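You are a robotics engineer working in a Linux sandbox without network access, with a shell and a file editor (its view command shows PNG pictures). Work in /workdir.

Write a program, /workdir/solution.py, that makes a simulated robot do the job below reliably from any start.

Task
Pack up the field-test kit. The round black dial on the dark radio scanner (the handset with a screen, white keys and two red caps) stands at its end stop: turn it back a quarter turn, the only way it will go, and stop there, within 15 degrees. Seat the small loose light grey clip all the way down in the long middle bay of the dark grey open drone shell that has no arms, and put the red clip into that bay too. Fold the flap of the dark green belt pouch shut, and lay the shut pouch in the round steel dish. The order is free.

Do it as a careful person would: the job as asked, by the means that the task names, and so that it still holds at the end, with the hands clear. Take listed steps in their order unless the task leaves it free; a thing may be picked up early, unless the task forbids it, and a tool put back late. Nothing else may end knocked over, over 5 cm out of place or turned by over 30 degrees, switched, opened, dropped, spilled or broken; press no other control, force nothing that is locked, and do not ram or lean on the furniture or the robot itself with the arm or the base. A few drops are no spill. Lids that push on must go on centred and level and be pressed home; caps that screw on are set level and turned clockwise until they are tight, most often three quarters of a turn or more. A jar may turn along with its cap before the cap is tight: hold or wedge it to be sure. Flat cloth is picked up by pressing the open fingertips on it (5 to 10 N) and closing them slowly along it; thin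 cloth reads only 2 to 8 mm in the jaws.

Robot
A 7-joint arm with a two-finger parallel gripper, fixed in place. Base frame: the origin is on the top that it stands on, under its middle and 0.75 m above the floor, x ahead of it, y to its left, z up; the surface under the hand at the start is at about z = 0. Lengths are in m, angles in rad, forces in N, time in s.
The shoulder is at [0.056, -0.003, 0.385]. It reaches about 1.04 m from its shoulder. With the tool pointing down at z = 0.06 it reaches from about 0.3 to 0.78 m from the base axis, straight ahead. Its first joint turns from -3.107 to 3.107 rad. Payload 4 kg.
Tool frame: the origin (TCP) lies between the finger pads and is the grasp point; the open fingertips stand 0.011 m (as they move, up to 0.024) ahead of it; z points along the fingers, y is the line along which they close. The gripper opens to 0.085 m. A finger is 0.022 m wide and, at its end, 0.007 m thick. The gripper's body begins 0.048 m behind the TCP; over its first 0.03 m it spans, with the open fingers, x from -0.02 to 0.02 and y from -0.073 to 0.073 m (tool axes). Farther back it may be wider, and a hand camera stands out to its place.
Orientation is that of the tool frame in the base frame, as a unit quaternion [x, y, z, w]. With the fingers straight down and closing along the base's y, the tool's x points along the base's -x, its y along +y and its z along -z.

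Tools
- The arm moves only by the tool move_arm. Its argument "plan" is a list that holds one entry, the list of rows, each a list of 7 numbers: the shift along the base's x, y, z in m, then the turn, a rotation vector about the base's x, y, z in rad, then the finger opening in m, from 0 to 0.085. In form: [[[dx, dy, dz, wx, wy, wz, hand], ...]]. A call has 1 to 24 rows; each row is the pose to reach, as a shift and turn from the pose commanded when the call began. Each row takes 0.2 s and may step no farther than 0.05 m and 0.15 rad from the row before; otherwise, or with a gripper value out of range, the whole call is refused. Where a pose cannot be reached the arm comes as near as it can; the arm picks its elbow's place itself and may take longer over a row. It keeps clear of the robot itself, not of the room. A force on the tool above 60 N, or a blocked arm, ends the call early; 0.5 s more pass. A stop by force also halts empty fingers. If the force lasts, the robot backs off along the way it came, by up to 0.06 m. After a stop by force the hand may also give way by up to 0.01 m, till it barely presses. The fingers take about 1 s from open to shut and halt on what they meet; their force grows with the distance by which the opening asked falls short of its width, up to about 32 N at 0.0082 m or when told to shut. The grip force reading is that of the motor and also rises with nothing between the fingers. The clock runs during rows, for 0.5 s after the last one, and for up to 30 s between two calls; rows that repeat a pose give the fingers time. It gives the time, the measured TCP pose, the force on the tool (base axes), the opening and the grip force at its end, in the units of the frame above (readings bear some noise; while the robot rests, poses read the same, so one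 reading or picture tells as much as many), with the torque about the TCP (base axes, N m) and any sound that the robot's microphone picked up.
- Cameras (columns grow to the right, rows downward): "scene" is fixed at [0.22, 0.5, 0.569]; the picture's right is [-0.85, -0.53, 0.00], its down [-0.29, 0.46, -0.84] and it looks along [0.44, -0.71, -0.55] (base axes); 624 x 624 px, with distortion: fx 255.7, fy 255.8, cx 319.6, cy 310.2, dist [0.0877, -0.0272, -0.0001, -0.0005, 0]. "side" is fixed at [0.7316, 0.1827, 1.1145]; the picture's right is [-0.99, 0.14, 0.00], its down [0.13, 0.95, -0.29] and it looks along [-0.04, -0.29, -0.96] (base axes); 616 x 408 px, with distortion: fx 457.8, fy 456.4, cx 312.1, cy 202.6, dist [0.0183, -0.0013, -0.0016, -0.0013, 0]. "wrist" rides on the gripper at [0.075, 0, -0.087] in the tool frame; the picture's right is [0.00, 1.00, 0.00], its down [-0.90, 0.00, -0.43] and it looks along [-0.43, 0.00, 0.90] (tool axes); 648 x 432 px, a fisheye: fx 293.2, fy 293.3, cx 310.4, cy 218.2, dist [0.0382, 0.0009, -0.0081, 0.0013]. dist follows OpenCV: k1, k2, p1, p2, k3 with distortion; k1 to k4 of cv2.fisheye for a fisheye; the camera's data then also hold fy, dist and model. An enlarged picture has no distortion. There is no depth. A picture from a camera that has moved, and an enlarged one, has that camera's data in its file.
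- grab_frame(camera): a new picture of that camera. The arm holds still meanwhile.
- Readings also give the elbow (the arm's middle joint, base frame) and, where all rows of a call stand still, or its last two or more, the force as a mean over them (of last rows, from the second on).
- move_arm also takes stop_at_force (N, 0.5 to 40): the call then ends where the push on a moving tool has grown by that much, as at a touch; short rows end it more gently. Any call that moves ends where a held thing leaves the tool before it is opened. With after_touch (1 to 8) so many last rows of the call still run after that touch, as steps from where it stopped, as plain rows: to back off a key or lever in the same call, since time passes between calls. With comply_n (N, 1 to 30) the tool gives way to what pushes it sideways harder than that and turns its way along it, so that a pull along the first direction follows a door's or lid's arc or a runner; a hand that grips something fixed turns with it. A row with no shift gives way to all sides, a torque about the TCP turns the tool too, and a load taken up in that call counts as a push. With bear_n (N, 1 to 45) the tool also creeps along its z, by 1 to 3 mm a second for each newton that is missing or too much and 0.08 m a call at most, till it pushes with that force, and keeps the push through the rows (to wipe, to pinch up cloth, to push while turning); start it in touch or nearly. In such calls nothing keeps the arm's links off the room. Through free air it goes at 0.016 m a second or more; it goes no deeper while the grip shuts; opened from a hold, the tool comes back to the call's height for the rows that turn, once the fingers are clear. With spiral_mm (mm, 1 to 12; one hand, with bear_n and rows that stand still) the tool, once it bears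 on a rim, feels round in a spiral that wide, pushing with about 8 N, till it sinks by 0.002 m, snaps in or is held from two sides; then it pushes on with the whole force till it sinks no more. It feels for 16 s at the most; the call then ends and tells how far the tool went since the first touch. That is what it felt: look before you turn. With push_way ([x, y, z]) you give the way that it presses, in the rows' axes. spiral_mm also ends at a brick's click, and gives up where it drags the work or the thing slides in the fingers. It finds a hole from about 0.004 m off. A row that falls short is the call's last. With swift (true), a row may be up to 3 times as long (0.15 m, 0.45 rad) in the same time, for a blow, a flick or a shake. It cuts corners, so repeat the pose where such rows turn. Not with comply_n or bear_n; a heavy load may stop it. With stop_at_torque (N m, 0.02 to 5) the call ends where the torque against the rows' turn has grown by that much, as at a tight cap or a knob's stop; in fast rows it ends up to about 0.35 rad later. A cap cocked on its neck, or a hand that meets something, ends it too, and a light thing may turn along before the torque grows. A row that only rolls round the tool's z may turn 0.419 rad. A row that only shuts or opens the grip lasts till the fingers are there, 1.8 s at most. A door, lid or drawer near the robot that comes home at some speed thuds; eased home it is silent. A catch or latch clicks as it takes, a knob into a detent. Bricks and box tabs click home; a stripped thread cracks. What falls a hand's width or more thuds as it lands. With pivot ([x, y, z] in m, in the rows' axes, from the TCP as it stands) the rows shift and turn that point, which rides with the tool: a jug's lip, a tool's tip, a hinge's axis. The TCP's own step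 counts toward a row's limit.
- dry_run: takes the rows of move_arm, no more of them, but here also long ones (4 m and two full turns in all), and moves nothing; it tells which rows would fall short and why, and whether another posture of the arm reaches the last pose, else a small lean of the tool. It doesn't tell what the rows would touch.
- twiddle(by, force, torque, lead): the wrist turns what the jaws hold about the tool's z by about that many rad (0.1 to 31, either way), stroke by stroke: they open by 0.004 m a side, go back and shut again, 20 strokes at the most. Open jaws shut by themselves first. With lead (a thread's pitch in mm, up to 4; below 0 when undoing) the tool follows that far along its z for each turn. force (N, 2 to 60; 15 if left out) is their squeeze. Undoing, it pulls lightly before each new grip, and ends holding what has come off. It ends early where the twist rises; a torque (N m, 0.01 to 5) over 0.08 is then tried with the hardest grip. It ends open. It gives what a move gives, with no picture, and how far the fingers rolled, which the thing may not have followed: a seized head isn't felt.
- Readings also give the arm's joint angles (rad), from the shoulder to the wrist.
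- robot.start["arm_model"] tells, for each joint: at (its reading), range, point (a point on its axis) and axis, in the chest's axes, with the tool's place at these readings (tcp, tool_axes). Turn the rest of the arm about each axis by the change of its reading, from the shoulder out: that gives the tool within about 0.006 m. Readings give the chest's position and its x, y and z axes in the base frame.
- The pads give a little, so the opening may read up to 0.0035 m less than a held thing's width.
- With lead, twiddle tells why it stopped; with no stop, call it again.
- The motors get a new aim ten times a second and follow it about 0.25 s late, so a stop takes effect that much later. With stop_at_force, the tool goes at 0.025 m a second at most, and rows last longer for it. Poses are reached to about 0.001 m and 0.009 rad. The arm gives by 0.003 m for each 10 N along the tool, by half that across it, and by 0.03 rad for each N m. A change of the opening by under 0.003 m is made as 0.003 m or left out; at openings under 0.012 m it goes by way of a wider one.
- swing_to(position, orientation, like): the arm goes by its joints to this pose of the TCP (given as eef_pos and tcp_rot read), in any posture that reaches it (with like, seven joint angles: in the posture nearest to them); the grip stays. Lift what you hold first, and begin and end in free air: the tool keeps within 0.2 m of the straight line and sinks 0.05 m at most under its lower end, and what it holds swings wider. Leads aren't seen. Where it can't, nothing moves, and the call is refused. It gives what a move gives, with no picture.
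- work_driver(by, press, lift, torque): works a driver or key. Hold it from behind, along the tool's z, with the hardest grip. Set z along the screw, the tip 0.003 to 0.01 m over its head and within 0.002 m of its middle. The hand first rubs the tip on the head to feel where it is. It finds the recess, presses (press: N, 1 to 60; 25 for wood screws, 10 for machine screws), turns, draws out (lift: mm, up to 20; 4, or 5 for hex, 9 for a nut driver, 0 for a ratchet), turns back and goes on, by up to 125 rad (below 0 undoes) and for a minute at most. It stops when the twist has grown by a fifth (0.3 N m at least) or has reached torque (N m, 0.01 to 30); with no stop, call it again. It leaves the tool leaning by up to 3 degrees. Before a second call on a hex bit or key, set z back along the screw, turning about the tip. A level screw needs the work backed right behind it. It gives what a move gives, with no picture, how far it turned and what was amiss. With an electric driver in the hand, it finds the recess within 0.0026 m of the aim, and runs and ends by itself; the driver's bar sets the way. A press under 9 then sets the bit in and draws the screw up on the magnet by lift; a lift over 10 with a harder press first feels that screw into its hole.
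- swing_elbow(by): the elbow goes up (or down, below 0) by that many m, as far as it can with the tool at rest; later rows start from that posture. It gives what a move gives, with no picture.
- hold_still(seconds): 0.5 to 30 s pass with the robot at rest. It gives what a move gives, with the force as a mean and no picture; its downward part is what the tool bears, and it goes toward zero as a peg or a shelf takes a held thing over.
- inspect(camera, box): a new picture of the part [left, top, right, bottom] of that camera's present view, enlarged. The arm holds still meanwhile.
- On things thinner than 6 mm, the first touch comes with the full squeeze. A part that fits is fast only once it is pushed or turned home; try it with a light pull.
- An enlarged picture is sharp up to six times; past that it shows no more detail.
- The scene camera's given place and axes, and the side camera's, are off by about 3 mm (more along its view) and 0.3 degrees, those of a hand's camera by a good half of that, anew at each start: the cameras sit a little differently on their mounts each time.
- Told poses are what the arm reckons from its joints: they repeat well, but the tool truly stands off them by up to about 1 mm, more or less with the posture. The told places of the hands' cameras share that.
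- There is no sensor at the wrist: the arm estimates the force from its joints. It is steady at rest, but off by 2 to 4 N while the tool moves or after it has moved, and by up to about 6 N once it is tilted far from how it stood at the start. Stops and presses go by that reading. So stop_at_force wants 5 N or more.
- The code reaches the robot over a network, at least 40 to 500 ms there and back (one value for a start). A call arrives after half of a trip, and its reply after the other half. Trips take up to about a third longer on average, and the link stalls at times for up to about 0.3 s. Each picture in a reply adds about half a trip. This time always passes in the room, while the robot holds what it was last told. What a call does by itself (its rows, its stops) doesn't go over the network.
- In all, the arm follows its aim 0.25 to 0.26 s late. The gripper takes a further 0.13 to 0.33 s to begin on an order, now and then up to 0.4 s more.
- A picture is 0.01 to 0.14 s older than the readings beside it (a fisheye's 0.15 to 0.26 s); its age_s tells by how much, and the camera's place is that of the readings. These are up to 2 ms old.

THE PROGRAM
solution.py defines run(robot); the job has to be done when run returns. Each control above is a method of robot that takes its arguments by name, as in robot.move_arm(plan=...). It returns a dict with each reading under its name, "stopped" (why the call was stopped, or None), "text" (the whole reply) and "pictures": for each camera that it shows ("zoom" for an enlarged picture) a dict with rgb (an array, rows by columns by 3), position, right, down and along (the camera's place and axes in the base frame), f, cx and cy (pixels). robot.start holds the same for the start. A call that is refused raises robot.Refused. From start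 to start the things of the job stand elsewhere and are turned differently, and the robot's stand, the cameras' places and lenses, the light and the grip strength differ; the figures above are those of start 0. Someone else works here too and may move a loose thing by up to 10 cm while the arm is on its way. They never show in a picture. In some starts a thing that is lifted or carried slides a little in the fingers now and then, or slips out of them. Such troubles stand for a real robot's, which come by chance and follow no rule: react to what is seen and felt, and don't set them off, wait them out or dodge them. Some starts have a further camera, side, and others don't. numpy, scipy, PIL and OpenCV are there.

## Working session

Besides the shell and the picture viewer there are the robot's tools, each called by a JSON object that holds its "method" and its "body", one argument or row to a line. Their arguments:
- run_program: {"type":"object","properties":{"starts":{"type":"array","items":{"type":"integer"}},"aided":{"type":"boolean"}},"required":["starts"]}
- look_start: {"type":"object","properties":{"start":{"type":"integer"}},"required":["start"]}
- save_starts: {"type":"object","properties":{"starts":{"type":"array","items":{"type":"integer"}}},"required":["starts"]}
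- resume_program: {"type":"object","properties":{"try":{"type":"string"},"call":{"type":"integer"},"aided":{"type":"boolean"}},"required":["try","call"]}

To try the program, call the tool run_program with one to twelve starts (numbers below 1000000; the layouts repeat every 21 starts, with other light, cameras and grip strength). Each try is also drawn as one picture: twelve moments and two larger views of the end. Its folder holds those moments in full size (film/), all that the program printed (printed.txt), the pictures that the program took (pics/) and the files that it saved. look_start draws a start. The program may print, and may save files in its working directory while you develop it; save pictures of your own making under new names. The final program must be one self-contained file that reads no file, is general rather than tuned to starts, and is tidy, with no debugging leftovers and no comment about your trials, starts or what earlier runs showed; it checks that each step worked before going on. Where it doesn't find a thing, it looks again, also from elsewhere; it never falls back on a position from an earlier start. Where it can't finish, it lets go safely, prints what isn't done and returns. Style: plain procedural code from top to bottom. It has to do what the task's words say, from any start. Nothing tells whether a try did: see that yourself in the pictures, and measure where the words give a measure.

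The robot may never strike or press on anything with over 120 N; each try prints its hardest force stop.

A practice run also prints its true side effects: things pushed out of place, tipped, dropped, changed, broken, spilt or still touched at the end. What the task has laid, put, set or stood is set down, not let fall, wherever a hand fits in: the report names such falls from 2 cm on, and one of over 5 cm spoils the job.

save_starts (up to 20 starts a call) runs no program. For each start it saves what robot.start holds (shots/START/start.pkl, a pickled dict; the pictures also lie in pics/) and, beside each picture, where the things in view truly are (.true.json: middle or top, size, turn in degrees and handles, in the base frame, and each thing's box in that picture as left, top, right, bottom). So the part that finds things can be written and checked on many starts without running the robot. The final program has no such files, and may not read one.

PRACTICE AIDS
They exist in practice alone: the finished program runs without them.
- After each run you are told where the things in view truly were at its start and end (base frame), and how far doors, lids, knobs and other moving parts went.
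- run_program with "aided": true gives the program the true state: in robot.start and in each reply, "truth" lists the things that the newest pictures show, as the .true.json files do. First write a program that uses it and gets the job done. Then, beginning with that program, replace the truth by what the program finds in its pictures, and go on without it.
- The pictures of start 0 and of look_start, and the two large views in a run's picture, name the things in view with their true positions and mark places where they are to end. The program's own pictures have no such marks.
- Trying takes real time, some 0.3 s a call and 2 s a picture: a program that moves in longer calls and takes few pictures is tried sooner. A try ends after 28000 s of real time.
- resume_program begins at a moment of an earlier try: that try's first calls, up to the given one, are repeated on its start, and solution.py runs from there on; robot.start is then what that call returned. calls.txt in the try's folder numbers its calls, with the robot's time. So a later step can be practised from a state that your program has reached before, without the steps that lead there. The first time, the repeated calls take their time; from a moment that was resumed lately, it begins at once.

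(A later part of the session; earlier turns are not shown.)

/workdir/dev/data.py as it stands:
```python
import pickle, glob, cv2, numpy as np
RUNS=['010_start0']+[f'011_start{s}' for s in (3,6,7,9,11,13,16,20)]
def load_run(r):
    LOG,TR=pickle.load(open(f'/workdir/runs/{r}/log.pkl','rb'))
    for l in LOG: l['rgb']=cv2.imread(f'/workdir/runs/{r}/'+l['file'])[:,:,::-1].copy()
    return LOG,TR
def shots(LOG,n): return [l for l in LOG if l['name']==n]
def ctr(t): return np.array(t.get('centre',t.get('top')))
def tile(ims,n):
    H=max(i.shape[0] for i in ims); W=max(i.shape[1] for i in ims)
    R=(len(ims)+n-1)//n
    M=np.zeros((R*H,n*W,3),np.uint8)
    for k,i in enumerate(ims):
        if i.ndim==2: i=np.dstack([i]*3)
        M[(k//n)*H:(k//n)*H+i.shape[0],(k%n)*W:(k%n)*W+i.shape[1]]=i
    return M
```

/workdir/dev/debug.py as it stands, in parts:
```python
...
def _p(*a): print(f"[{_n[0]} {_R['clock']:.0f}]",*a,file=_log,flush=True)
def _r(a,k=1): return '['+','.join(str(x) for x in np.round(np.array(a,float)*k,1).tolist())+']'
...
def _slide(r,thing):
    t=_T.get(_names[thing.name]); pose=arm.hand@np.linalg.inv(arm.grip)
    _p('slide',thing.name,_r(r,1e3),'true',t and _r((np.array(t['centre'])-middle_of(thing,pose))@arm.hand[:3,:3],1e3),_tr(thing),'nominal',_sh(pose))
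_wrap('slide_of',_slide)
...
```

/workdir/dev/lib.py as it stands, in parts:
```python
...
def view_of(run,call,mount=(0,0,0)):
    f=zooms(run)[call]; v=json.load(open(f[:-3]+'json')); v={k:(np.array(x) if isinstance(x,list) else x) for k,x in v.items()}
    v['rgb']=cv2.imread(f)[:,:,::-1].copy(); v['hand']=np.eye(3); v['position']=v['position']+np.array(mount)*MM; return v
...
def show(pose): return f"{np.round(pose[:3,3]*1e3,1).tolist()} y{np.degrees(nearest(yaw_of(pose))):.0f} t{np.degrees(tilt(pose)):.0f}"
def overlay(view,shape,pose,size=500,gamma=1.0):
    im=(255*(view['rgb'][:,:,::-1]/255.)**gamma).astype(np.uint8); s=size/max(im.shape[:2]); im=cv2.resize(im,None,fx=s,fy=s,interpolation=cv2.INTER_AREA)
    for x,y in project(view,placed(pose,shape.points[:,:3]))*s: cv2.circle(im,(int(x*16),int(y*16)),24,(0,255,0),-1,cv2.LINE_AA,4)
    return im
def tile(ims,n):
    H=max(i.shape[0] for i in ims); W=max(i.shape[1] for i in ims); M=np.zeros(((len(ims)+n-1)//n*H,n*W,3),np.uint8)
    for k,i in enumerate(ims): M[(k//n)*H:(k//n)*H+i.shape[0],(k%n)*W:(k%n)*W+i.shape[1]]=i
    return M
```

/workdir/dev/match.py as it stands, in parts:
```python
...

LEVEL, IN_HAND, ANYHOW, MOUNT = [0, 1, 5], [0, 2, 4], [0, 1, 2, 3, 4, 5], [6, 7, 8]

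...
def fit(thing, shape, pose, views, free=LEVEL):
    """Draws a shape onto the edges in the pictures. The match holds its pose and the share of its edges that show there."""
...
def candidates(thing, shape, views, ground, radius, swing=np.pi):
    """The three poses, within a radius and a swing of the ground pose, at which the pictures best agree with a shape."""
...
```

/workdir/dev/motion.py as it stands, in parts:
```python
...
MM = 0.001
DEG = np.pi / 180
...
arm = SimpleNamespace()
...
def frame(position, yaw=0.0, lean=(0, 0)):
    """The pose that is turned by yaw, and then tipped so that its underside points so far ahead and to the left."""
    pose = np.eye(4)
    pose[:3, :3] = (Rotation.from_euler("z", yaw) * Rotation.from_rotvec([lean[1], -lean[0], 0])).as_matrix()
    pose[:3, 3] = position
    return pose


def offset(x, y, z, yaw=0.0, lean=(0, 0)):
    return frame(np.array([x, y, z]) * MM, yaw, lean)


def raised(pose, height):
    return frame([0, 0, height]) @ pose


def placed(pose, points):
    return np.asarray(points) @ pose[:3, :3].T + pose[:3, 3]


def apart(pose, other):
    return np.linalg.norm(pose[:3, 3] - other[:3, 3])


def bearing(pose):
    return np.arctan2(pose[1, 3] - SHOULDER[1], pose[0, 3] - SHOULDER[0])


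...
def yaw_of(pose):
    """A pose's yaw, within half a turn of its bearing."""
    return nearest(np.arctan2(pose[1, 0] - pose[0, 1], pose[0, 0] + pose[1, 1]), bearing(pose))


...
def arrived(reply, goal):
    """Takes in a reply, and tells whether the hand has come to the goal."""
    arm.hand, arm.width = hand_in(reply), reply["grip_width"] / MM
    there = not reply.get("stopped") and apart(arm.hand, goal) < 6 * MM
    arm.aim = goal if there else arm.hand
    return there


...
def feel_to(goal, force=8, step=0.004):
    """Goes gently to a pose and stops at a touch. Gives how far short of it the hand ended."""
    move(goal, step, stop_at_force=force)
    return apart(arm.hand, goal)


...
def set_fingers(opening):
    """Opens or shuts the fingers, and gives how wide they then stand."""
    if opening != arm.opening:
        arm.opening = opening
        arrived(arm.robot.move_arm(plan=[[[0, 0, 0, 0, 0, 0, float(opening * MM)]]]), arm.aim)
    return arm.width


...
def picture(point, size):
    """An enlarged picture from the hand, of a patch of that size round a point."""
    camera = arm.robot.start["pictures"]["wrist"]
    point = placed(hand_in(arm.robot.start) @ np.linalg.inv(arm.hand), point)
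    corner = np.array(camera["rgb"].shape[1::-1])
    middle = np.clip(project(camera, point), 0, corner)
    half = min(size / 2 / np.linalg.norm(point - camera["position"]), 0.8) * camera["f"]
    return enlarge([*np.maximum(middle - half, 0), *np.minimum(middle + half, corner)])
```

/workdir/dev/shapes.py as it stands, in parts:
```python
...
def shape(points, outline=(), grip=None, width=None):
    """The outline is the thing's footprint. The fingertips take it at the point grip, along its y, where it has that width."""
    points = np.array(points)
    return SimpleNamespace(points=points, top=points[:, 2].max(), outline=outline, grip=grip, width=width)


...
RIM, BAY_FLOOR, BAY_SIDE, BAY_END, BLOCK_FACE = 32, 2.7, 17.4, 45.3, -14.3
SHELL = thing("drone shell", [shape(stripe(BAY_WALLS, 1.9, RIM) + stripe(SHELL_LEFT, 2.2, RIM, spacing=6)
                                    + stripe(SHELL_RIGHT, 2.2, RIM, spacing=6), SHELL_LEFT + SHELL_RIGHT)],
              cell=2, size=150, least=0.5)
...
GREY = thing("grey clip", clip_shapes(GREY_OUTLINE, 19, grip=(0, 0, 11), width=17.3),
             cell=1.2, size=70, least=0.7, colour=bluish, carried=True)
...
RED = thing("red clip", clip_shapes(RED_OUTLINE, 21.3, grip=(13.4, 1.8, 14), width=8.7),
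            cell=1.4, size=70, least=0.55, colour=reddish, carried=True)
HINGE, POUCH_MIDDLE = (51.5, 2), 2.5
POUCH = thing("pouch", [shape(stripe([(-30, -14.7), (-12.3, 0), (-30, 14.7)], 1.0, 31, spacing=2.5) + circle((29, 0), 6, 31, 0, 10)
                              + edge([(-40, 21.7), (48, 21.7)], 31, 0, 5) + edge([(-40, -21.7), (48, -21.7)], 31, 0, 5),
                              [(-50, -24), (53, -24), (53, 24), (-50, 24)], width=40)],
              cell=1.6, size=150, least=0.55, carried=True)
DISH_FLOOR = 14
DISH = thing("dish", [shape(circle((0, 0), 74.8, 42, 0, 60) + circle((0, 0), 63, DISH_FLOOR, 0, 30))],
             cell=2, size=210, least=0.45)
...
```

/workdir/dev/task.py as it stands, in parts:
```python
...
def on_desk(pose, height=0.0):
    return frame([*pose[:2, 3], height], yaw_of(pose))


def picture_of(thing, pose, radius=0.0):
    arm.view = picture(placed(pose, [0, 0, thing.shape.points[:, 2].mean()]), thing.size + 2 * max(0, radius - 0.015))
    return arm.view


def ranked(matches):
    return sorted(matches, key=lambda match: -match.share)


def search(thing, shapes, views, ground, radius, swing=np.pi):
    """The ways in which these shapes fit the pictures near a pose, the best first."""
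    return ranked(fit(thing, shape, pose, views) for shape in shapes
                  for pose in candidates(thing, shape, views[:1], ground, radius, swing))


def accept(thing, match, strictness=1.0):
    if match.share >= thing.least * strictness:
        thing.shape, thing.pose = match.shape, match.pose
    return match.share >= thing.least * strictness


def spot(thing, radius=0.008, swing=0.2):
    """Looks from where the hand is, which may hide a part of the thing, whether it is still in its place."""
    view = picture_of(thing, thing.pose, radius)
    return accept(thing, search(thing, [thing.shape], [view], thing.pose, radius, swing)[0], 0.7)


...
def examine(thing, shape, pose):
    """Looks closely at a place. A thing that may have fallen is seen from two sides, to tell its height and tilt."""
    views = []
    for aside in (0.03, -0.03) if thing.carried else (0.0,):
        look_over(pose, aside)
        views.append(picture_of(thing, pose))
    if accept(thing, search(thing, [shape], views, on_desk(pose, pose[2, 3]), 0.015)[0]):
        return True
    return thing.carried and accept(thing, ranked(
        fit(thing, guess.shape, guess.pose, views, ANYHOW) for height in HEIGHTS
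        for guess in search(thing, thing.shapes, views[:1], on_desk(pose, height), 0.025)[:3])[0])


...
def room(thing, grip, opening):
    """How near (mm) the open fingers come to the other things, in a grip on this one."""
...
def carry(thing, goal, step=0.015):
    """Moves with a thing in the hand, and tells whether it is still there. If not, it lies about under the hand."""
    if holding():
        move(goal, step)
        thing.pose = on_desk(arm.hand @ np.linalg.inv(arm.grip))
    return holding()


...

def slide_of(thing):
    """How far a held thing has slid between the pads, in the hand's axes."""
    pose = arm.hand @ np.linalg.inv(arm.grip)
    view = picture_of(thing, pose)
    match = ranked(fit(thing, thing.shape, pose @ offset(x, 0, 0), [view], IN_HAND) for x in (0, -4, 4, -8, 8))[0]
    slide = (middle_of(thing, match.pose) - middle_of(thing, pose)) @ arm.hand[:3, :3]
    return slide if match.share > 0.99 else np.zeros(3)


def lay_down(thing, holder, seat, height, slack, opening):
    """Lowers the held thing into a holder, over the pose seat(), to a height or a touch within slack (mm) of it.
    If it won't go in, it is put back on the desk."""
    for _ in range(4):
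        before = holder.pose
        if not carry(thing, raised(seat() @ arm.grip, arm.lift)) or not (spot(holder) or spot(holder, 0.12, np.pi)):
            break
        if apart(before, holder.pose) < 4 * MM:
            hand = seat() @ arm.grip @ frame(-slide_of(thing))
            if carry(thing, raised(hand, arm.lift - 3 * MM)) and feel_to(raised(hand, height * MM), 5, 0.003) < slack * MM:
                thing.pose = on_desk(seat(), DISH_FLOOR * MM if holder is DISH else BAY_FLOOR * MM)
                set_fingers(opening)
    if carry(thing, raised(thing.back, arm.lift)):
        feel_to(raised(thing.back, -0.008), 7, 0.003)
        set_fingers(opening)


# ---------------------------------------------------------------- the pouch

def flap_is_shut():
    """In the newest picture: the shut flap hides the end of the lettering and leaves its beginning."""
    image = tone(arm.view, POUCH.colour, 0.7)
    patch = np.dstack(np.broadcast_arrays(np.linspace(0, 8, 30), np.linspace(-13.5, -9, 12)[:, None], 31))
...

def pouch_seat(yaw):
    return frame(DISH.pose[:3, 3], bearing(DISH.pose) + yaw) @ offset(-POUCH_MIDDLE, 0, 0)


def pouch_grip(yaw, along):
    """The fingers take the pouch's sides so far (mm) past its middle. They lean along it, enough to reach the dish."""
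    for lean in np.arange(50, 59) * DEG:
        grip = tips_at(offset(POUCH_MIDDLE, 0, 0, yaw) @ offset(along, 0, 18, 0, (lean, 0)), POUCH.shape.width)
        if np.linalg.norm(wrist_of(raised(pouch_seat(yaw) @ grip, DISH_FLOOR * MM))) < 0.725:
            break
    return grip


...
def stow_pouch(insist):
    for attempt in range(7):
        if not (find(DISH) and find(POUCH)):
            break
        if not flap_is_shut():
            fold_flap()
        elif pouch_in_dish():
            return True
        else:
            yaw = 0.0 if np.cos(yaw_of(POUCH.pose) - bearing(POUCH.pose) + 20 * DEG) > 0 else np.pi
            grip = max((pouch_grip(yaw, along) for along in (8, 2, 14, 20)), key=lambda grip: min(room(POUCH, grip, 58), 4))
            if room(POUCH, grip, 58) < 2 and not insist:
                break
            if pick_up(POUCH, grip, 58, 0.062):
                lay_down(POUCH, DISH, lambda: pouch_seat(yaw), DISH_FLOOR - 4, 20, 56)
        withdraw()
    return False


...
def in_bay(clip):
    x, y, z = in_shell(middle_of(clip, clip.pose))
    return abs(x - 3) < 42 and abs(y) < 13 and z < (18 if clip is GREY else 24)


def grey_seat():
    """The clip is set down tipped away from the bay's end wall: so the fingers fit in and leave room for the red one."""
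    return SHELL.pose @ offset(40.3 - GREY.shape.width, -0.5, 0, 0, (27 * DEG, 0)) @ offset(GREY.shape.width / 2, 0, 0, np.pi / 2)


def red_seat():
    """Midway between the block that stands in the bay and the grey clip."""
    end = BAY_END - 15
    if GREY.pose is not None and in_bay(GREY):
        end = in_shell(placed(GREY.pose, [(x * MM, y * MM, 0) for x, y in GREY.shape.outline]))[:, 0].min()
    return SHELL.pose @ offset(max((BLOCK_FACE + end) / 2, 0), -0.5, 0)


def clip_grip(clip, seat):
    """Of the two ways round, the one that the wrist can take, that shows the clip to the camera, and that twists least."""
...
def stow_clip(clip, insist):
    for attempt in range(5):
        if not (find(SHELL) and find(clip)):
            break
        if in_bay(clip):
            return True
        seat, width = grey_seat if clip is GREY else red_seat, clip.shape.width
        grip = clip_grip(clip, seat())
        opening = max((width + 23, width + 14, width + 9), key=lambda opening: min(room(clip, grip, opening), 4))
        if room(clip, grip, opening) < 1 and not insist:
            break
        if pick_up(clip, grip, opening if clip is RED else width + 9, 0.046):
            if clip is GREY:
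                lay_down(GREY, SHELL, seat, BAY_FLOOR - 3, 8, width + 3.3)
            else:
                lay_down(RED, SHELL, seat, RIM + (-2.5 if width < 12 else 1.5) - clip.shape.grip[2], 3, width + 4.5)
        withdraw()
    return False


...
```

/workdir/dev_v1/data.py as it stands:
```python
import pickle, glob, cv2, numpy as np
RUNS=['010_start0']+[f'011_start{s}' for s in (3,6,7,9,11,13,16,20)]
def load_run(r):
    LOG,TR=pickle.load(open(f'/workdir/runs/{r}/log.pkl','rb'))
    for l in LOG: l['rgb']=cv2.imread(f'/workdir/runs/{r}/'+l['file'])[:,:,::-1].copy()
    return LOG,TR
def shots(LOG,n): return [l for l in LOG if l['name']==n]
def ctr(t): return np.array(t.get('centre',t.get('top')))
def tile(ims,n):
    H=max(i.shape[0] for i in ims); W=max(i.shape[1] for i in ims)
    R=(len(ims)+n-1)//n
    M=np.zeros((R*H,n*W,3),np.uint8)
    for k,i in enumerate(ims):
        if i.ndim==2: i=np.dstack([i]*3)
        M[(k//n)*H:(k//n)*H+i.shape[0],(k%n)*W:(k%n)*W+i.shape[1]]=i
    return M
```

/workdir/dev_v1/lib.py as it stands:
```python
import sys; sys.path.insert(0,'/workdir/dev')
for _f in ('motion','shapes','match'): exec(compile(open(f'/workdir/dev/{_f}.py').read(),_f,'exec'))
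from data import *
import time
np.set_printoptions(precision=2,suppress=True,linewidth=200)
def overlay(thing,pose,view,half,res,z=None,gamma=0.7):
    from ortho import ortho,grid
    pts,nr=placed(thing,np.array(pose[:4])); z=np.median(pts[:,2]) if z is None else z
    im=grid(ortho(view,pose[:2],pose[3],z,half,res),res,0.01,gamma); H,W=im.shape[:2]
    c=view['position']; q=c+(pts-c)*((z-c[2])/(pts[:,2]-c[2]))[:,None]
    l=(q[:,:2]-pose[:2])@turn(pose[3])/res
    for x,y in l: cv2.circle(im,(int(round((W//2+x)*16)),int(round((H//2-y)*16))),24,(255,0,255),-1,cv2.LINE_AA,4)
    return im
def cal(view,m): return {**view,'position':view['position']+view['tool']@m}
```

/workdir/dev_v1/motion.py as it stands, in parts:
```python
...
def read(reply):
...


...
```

```bash
cd /workdir; cat >> dev/lib.py <<'E'
def load(run):
    D={d['call']:d for d in pickle.load(open(f'/workdir/runs/{run}/views.pkl','rb'))}
    def view(call):
        v=view_of(run,call); v['hand']=D[call]['hand'][:3,:3]; v['position']=v['position']+v['hand']@D[call]['mount']; return v
    return D,view
E
cat > /tmp/t.py <<'E'
exec(open('/workdir/dev/lib.py').read())
ims=[]
for run,calls,thing,p in (('017_start10',(72,74),GREY,offset(505.8,-119.8,0,57*DEG)),('017_start10',(135,137),GREY,offset(629.9,-88.3,2.7,-41*DEG)),('017_start10',(66,68),POUCH,offset(970.0,-31.8,14,-2*DEG)),('017_start5',(124,126),RED,offset(640.1,-70.7,2.7,-111*DEG))):
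    D,view=load(run)
    for c in calls:
        v=view(c); m=max((fit(thing,thing.shape,g,[v]) for g in candidates(thing,thing.shape,[v],p,0.008,0.2)),key=lambda m:m.share)
        print(run,c,round(m.share,2),show(m.pose),v['position']*1e3,D[c]['hand'][:3,3]*1e3,v.get('age_s'),v['along'])
        ims.append(overlay(v,m.shape,m.pose,400))
cv2.imwrite('/tmp/a.png',tile(ims,4))
E
python3 /tmp/t.py
```

```text
017_start10 72 0.92 [505.6, -119.5, 0.0] y56 t0 [ 557.38 -103.72  237.49] [486.  -85.5 149.8] 0.231 [-0.41  0.11 -0.91]
017_start10 74 0.91 [506.1, -120.4, 0.0] y56 t0 [ 541.47 -161.92  237.5 ] [ 469.6 -142.9  149.2] 0.236 [-0.41  0.11 -0.91]
017_start10 135 0.95 [629.5, -87.9, 2.7] y-41 t0 [675.9  -61.72 237.59] [603.  -52.1 150.1] 0.251 [-0.42  0.06 -0.9 ]
017_start10 137 0.94 [629.5, -89.5, 2.7] y-41 t0 [ 667.5  -122.22  237.5 ] [ 594.  -111.7  149.8] 0.23 [-0.42  0.06 -0.9 ]
017_start10 66 0.71 [969.6, -31.6, 14.0] y-2 t0 [910.77   1.94 263.84] [900.1   2.  149.4] 0.257 [ 0.17 -0.   -0.99]
017_start10 68 0.79 [969.3, -32.1, 14.0] y-1 t0 [908.57 -58.35 264.64] [898.2 -58.  150.2] 0.226 [ 0.17 -0.   -0.99]
017_start5 124 0.9 [639.8, -70.6, 2.7] y-111 t0 [691.05 -40.43 239.66] [617.4 -31.6 150.2] 0.213 [-0.43  0.05 -0.9 ]
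017_start5 126 0.9 [639.9, -72.2, 2.7] y-111 t0 [ 685.05 -101.34  239.86] [611.4 -91.9 150.2] 0.232 [-0.43  0.05 -0.9 ]
```

View /tmp/a.png

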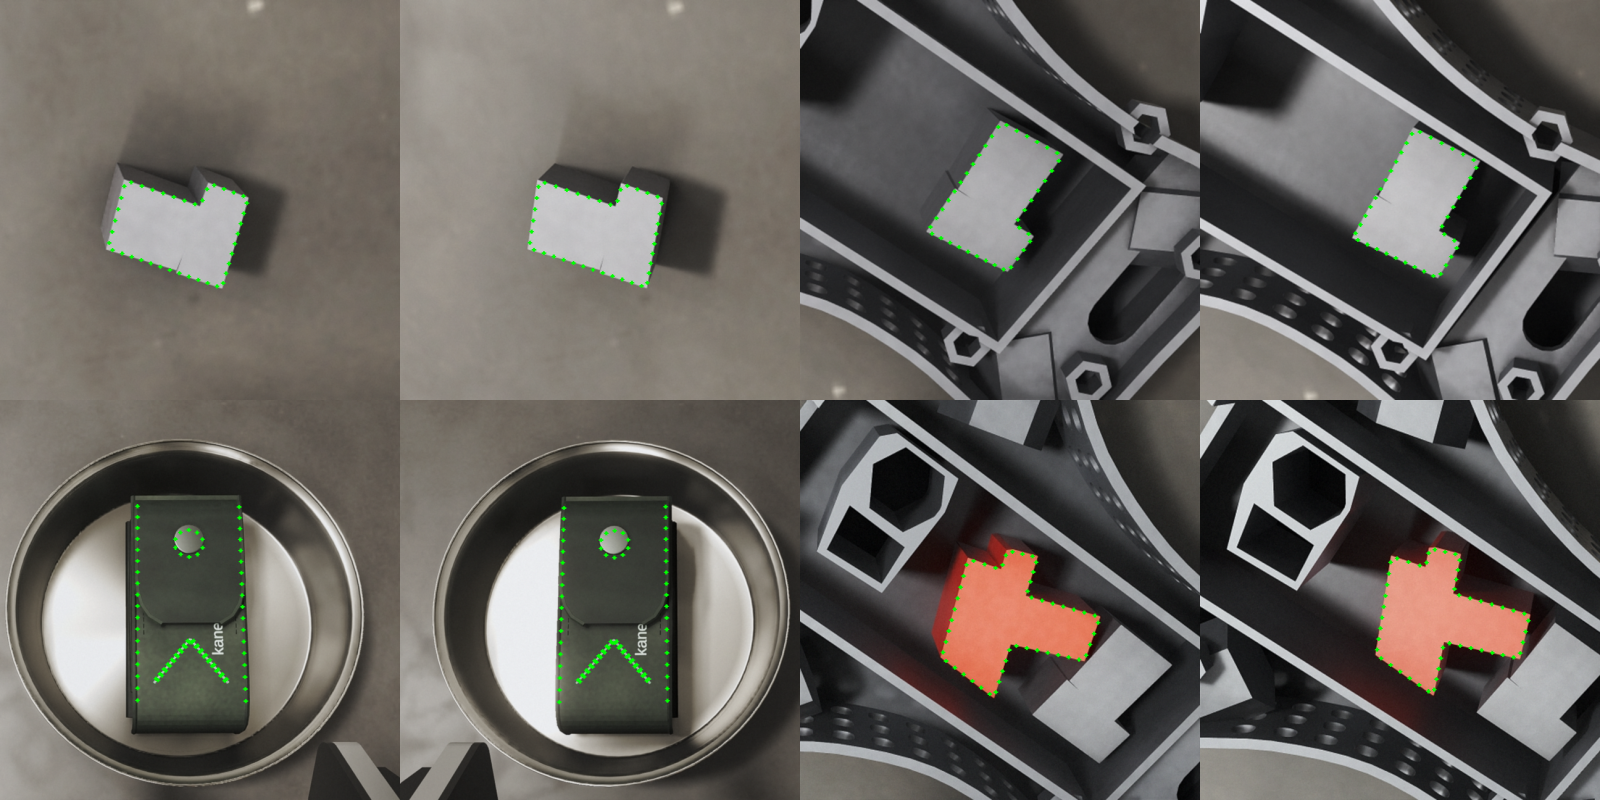

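```bash
cd /workdir; python3 - <<'E'
s=open('/workdir/dev/motion.py').read()
s=s.replace('''    """An enlarged picture from the hand, of a patch of that size round a point."""
''','''    """An enlarged picture from the hand, once it has settled, of a patch of that size round a point."""
    arrived(arm.robot.hold_still(seconds=0.5), arm.aim)
''')
open('/workdir/dev/motion.py','w').write(s)
s=open('/workdir/dev/task.py').read()
s=s.replace("(0.03, -0.03) if thing.carried","(0.04, -0.04) if thing.carried")
s=s.replace('''    if accept(thing, search(thing, [shape], views, on_desk(pose, pose[2, 3]), 0.015)[0]):
        return True
''','''    matches = [search(thing, [shape], [view], on_desk(pose, pose[2, 3]), 0.015)[0] for view in views]
    if apart(matches[0].pose, matches[-1].pose) < 2 * MM and accept(thing, ranked(matches)[0]):
        return True
''')
open('/workdir/dev/task.py','w').write(s)
E
cat > /tmp/t.py <<'E'
exec(open('/workdir/dev/lib.py').read())
names={'grey':('grey printed clip',GREY),'red':('red printed clip',RED),'pouch':('nylon belt pouch',POUCH)}
ims=[]
for run in sys.argv[1:]:
    D,view=load(run)
    for l in open(f'/workdir/runs/{run}/log.txt'):
        m=re.match(r"\[(\d+) \d+\] slide (\w+).*? true (\[.*?\])",l)
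        if not m: continue
        c=int(m[1]); name,thing=names[m[2]]; d=D[c]; v=view(c); shape=thing.shapes[d['poses'][thing.name][1]]
        pose=d['hand']@np.linalg.inv(d['grip']); mid=lambda p:placed(p,[0,0,shape.top/2])
        out=[]
        for free in ([0],[0,1],[0,1,2],[0,1,2,4]):
            k=max((fit(thing,shape,pose@offset(x,0,0),[v],free) for x in (0,-4,4,-8,8)),key=lambda m:m.share)
            out.append(f"{k.share:.2f}{np.round((mid(k.pose)-mid(pose))@d['hand'][:3,:3]*1e3,1).tolist()}")
        print(run,c,m[2],m[3],*out)
        ims.append(overlay(v,shape,k.pose,320,0.6))
cv2.imwrite('/tmp/a.png',tile(ims,5))
E
python3 /tmp/t.py 017_start{3,5,10,16}
```

```text
017_start3 56 pouch [-2.4,-3.3,-2.6] 0.42[-2.5, 0.0, 3.8] 0.56[-0.9, -2.4, 1.3] 0.64[-6.9, -2.4, -9.4] 0.61[-4.8, -2.3, -4.8]
017_start3 86 grey [0.7,0.8,-0.1] 0.21[10.3, -0.0, -0.0] 0.31[10.3, -0.9, -0.0] 0.36[6.8, -0.6, -7.0] 0.46[2.5, -0.9, 4.0]
017_start3 115 red [2.8,-0.8,0.3] 0.53[0.4, -0.0, 0.0] 0.54[0.4, -0.1, -0.0] 0.86[3.1, 0.1, 5.3] 0.86[3.0, 0.1, 5.2]
017_start5 56 pouch [0.6,-0.1,0.4] 0.45[0.7, -0.0, -0.9] 0.62[0.7, -0.4, -0.9] 0.61[0.3, -0.5, -1.4] 0.64[0.6, -0.5, -1.7]
017_start5 85 grey [-0.4,2.1,1.1] 0.32[-9.5, 0.0, 0.0] 0.32[-9.5, -0.1, -0.0] 0.32[-9.5, -0.1, 0.0] 0.39[12.2, -1.8, 35.1]
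017_start5 114 red [2.8,-1.8,0.5] 0.36[0.5, -0.0, -0.0] 0.53[0.6, -0.9, -0.0] 0.80[2.7, -0.9, 4.2] 0.81[3.4, -0.9, 5.0]
017_start10 56 pouch [0.7,-0.8,-1.8] 0.46[0.7, -0.0, -0.9] 0.47[-0.3, -1.3, 0.4] 0.58[4.7, -1.3, 6.1] 0.57[5.1, -1.3, 7.1]
017_start10 85 grey [5.3,1.3,6.0] 0.22[-6.5, 0.0, 0.0] 0.21[10.0, -0.5, -0.0] 0.29[20.4, -2.1, 22.6] 0.32[0.9, 0.5, 5.6]
017_start10 90 grey [6.3,1.0,5.2] 0.20[-5.7, 0.0, 0.0] 0.21[10.2, -0.7, 0.0] 0.26[20.2, -2.1, 20.7] 0.32[5.4, -1.0, 11.1]
017_start10 95 grey [6.2,1.7,5.1] 0.22[-5.7, -0.0, -0.0] 0.22[10.6, -0.4, -0.0] 0.29[22.1, -1.9, 23.0] 0.33[5.2, -0.7, 11.0]
017_start10 100 grey [6.0,1.1,5.4] 0.22[-5.8, -0.0, -0.0] 0.22[-5.7, -0.3, 0.0] 0.26[10.9, -0.9, 5.9] 0.40[24.8, -2.0, 20.5]
017_start10 125 grey [2.4,1.4,1.4] 0.17[-5.8, -0.0, -0.0] 0.36[12.2, -1.2, 0.0] 0.41[8.9, -0.8, -6.7] 0.39[7.4, -0.8, -5.3]
017_start10 154 red [-2.3,0.0,1.1] 0.32[-2.2, -0.0, 0.0] 0.37[-2.2, 0.7, -0.0] 0.40[5.9, 0.3, 11.2] 0.47[8.3, 0.3, 11.2]
017_start16 61 grey [1.2,-1.8,0.8] 0.34[8.9, 0.0, -0.0] 0.35[9.0, -0.2, -0.0] 0.40[20.8, 1.3, 22.7] 0.55[11.8, 1.0, 24.4]
017_start16 90 red [3.0,-0.1,-0.1] 0.64[-0.1, -0.0, -0.0] 0.70[-0.1, 0.3, 0.0] 0.74[0.9, 0.2, 1.7] 0.75[1.9, 0.2, 2.9]
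017_start16 153 pouch [2.2,0.1,-1.4] 0.51[-0.2, -0.0, 0.2] 0.49[-0.1, 0.1, 0.2] 0.60[5.0, -0.1, 5.7] 0.54[1.9, 0.1, -2.7]
```

View /tmp/a.png

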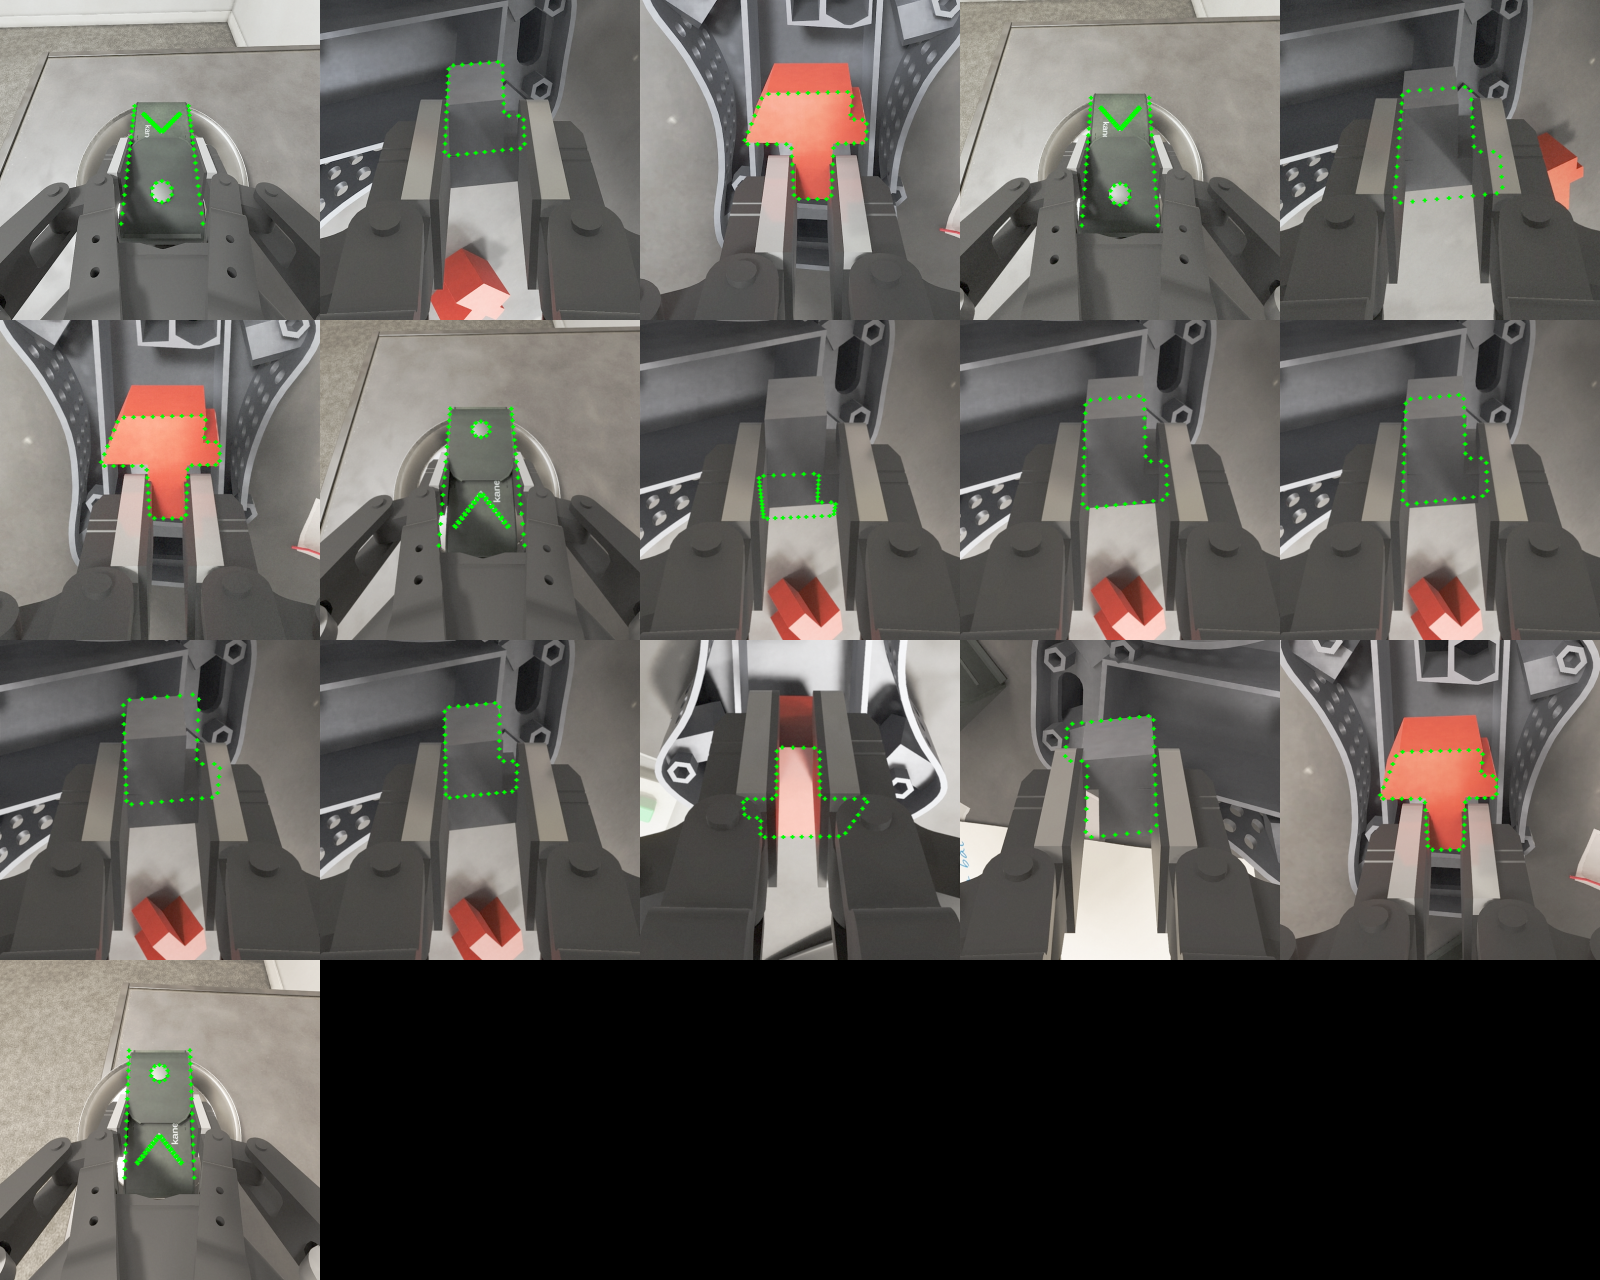

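```bash
cd /workdir; cat > /tmp/t.py <<'E'
exec(open('/workdir/dev/lib.py').read())
names={'grey':('grey printed clip',GREY),'red':('red printed clip',RED),'pouch':('nylon belt pouch',POUCH)}
ims=[]; mk=shape
for run in sys.argv[1:]:
    D,view=load(run)
    for l in open(f'/workdir/runs/{run}/log.txt'):
        m=re.match(r"\[(\d+) \d+\] slide (\w+).*? true (\[.*?\])",l)
        if not m or m[2]=='pouch': continue
        c=int(m[1]); name,thing=names[m[2]]; d=D[c]; v=view(c); sh=thing.shapes[d['poses'][thing.name][1]]
        pose=d['hand']@np.linalg.inv(d['grip']); mid=lambda p:placed(p,[0,0,sh.top/2])
        P=sh.points*[1,1,1,1,0]
        toward=np.cos(P[:,3])*np.sign(d['grip'][0,0])
        out=[]
        for pts in (P, np.vstack([P,(P*[1,1,0,1,0])[toward<-0.7]]), np.vstack([P[abs(toward)>0.7],(P*[1,1,0,1,0])[toward<-0.7]])):
            s2=mk(pts)
            ks=sorted((fit(thing,s2,pose@offset(x,0,0),[v],[0]) for x in (0,-4,4,-8,8)),key=lambda m:-m.share)
            sl=lambda k:((mid(k.pose)-mid(pose))@d['hand'][:3,:3]*1e3)[0]
            k=ks[0]; o=[q for q in ks if abs(sl(q)-sl(k))>2]
            out.append(f"{k.share:.2f}@{sl(k):.1f} ({o[0].share:.2f}@{sl(o[0]):.1f})" if o else f"{k.share:.2f}@{sl(k):.1f}")
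        print(run,c,m[2],m[3],' | '.join(out))
        ims.append(overlay(v,s2,k.pose,320,0.6))
cv2.imwrite('/tmp/a.png',tile(ims,6))
E
python3 /tmp/t.py 017_start{3,5,10,16}
```

```text
017_start3 86 grey [0.7,0.8,-0.1] 0.41@0.3 (0.32@10.3) | 0.45@0.5 (0.28@10.2) | 0.73@0.4 (0.26@10.3)
017_start3 115 red [2.8,-0.8,0.3] 0.53@0.4 (0.36@7.7) | 0.52@-0.1 (0.30@7.7) | 0.45@-0.1 (0.30@7.7)
017_start5 85 grey [-0.4,2.1,1.1] 0.43@-1.5 (0.40@8.7) | 0.45@-1.1 (0.37@8.7) | 0.56@-1.0 (0.30@8.7)
017_start5 114 red [2.8,-1.8,0.5] 0.43@0.5 (0.22@8.3) | 0.49@0.4 (0.24@-8.4) | 0.61@0.5 (0.27@8.3)
017_start10 85 grey [5.3,1.3,6.0] 0.33@1.6 (0.24@-6.5) | 0.24@-7.7 (0.23@3.3) | 0.26@3.3 (0.23@-7.7)
017_start10 90 grey [6.3,1.0,5.2] 0.34@2.4 (0.24@-5.7) | 0.25@-6.9 (0.23@4.1) | 0.26@4.1 (0.24@-6.9)
017_start10 95 grey [6.2,1.7,5.1] 0.39@2.4 (0.24@-5.8) | 0.29@4.0 (0.25@-6.9) | 0.27@4.0 (0.22@-7.0)
017_start10 100 grey [6.0,1.1,5.4] 0.34@2.4 (0.25@-5.7) | 0.25@-7.1 (0.23@3.9) | 0.28@3.9 (0.23@-7.1)
017_start10 125 grey [2.4,1.4,1.4] 0.35@2.1 (0.27@12.1) | 0.36@2.6 (0.24@12.1) | 0.42@2.6 (0.21@12.1)
017_start10 154 red [-2.3,0.0,1.1] 0.34@-2.1 (0.25@6.2) | 0.29@-2.1 (0.21@6.1) | 0.29@-2.2 (0.15@-7.4)
017_start16 61 grey [1.2,-1.8,0.8] 0.55@-1.2 (0.41@8.9) | 0.59@-1.2 (0.35@9.0) | 0.63@-1.2 (0.29@9.0)
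017_start16 90 red [3.0,-0.1,-0.1] 0.66@-0.1 (0.30@8.4) | 0.70@0.0 (0.25@8.4) | 0.78@0.0 (0.31@8.4)
```

View /tmp/a.png

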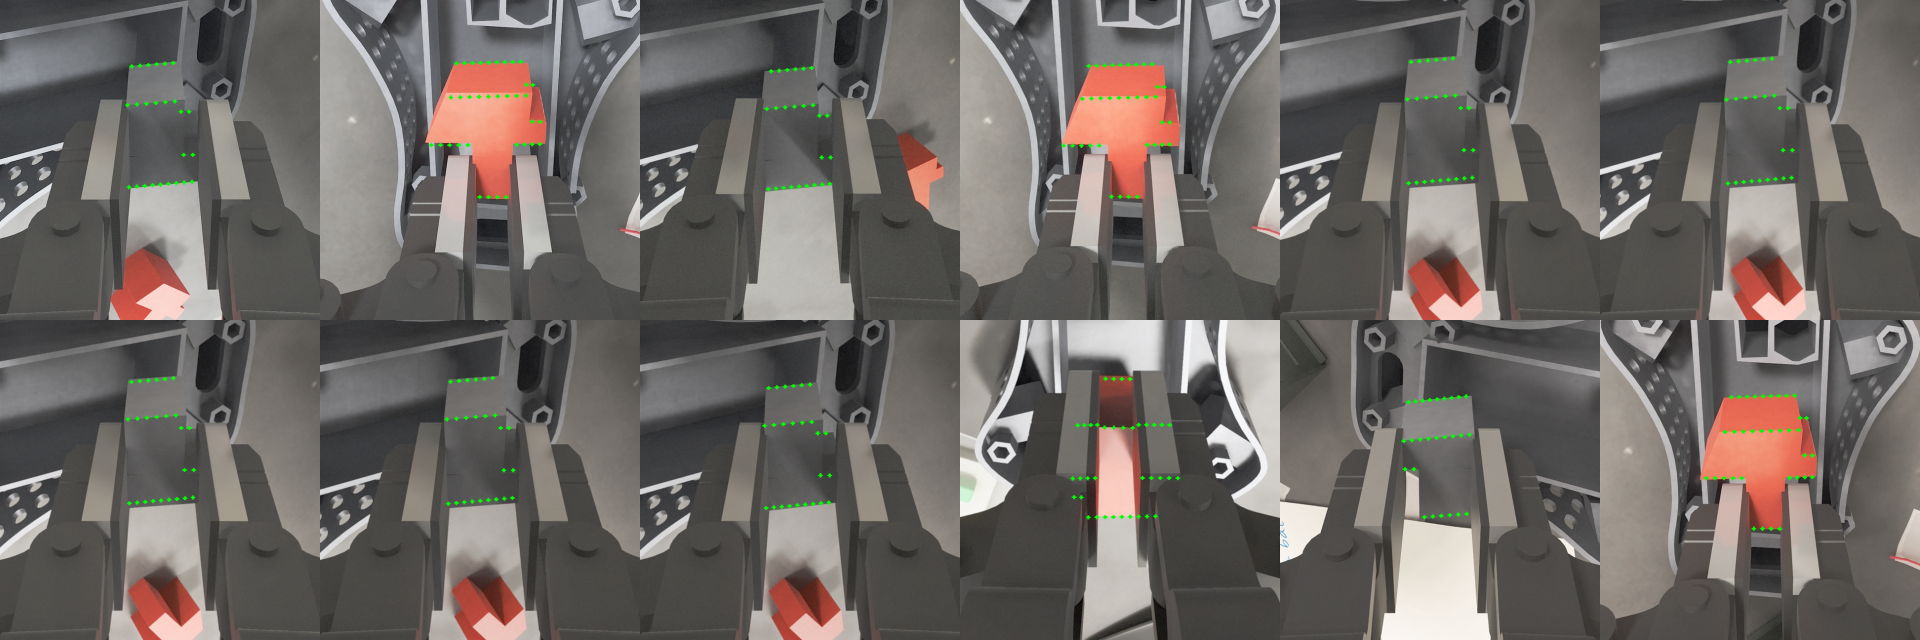

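```bash
cd /workdir; python3 - <<'E'
s=open('/workdir/dev/task.py').read()
a=s.index("def slide_of(thing):"); b=s.index("# ---------------------------------------------------------------- the pouch")
s=s[:a]+'''def slide_of(thing):
    """How far a held thing has slid along the pads. In the hand's shadow only its edges across them can be trusted."""
    pose = arm.hand @ np.linalg.inv(arm.grip)
    points = thing.shape.points * [1, 1, 1, 1, 0]
    facing = np.cos(points[:, 3]) * np.sign(arm.grip[0, 0])
    edges = shape([*points[abs(facing) > 0.5], *points[facing < -0.7] * [1, 1, 0, 1, 0]])
    view = picture_of(thing, pose)
    match = max((fit(thing, edges, pose @ offset(x, 0, 0), [view], SLIDE) for x in range(-8, 9, 4)),
                key=lambda match: match.share - 10 * apart(match.pose, pose))
    return np.linalg.inv(pose) @ match.pose if match.share > 0.2 else np.eye(4)


def lay_down(thing, holder, seat, height, slack, opening):
    """Lowers the held thing over its seat in a holder, to a height or to a touch within slack (mm) of that.
    If it won't go in, it is put back on the desk."""
    for _ in range(3):
        before = holder.pose
        if not carry(thing, raised(before @ seat @ arm.grip, arm.lift)) or not (spot(holder) or spot(holder, 0.12, np.pi)):
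            break
        if apart(before, holder.pose) < 4 * MM:
            hand = holder.pose @ seat @ np.linalg.inv(slide_of(thing)) @ arm.grip
            if carry(thing, raised(hand, arm.lift - 3 * MM)) and feel_to(raised(hand, height * MM), 5, 0.003) < slack * MM:
                thing.pose = on_desk(holder.pose @ seat, (DISH_FLOOR if holder is DISH else BAY_FLOOR) * MM)
                set_fingers(opening)
                return
    if carry(thing, raised(thing.back, arm.lift)):
        feel_to(raised(thing.back, -0.008), 7, 0.003)
        set_fingers(opening)


'''+s[b:]
s=s.replace('''def pouch_seat(yaw):
    return frame(DISH.pose[:3, 3], bearing(DISH.pose) + yaw) @ offset(-POUCH_MIDDLE, 0, 0)


def pouch_grip(yaw, along):''','''def pouch_grip(seat, yaw, along):''')
s=s.replace("raised(pouch_seat(yaw) @ grip,","raised(DISH.pose @ seat @ grip,")
s=s.replace('''            grip = max((pouch_grip(yaw, along) for along in (8, 2, 14, 20)), key=lambda grip: min(room(POUCH, grip, 58), 4))
''','''            seat = offset(0, 0, 0, bearing(DISH.pose) - yaw_of(DISH.pose) + yaw) @ offset(-POUCH_MIDDLE, 0, 0)
            grip = max((pouch_grip(seat, yaw, along) for along in (8, 2, 14, 20)),
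                       key=lambda grip: min(room(POUCH, grip, 58), 4))
''')
s=s.replace("lambda: pouch_seat(yaw)","seat")
s=s.replace("return SHELL.pose @ offset(40.3","return offset(40.3").replace("return SHELL.pose @ offset(max(","return offset(max(")
s=s.replace("seat, width = grey_seat if clip is GREY else red_seat, clip.shape.width","seat, width = grey_seat() if clip is GREY else red_seat(), clip.shape.width")
s=s.replace("clip_grip(clip, seat())","clip_grip(clip, SHELL.pose @ seat)")
open('/workdir/dev/task.py','w').write(s)
s=open('/workdir/dev/match.py').read()
s=s.replace("LEVEL, IN_HAND, ANYHOW, MOUNT = [0, 1, 5], [0, 2, 4],","SLIDE, LEVEL, ANYHOW, MOUNT = [0], [0, 1, 5],")
open('/workdir/dev/match.py','w').write(s)
s=open('/workdir/dev/debug.py').read()
s=s.replace("_p('slide',thing.name,_r(r,1e3),'true'","_p('slide',thing.name,_r(r[0,3:]*np.sign(arm.grip[0,0]),1e3),'true'")
open('/workdir/dev/debug.py','w').write(s)
E
./build.sh d; cat > dev/sm.sh <<'E'
#!/bin/sh
# key lines of run logs
for r in "$@"; do echo "== $r"; grep -h "slide\|in_bay.*True\|in_dish True\|\] no \|TOUCH\|left the\|REFUSED\|pick.*False\| mv 0\|thud\| t[1-9][0-9]* T" /workdir/runs/$r/log.txt | grep -v "w0.0 e.*TOUCH" | sed 's/ nominal.*//; s/ J\[[^]]*\]//' | cut -c1-130; done
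E
chmod +x dev/sm.sh
```

```text
(no output)
```

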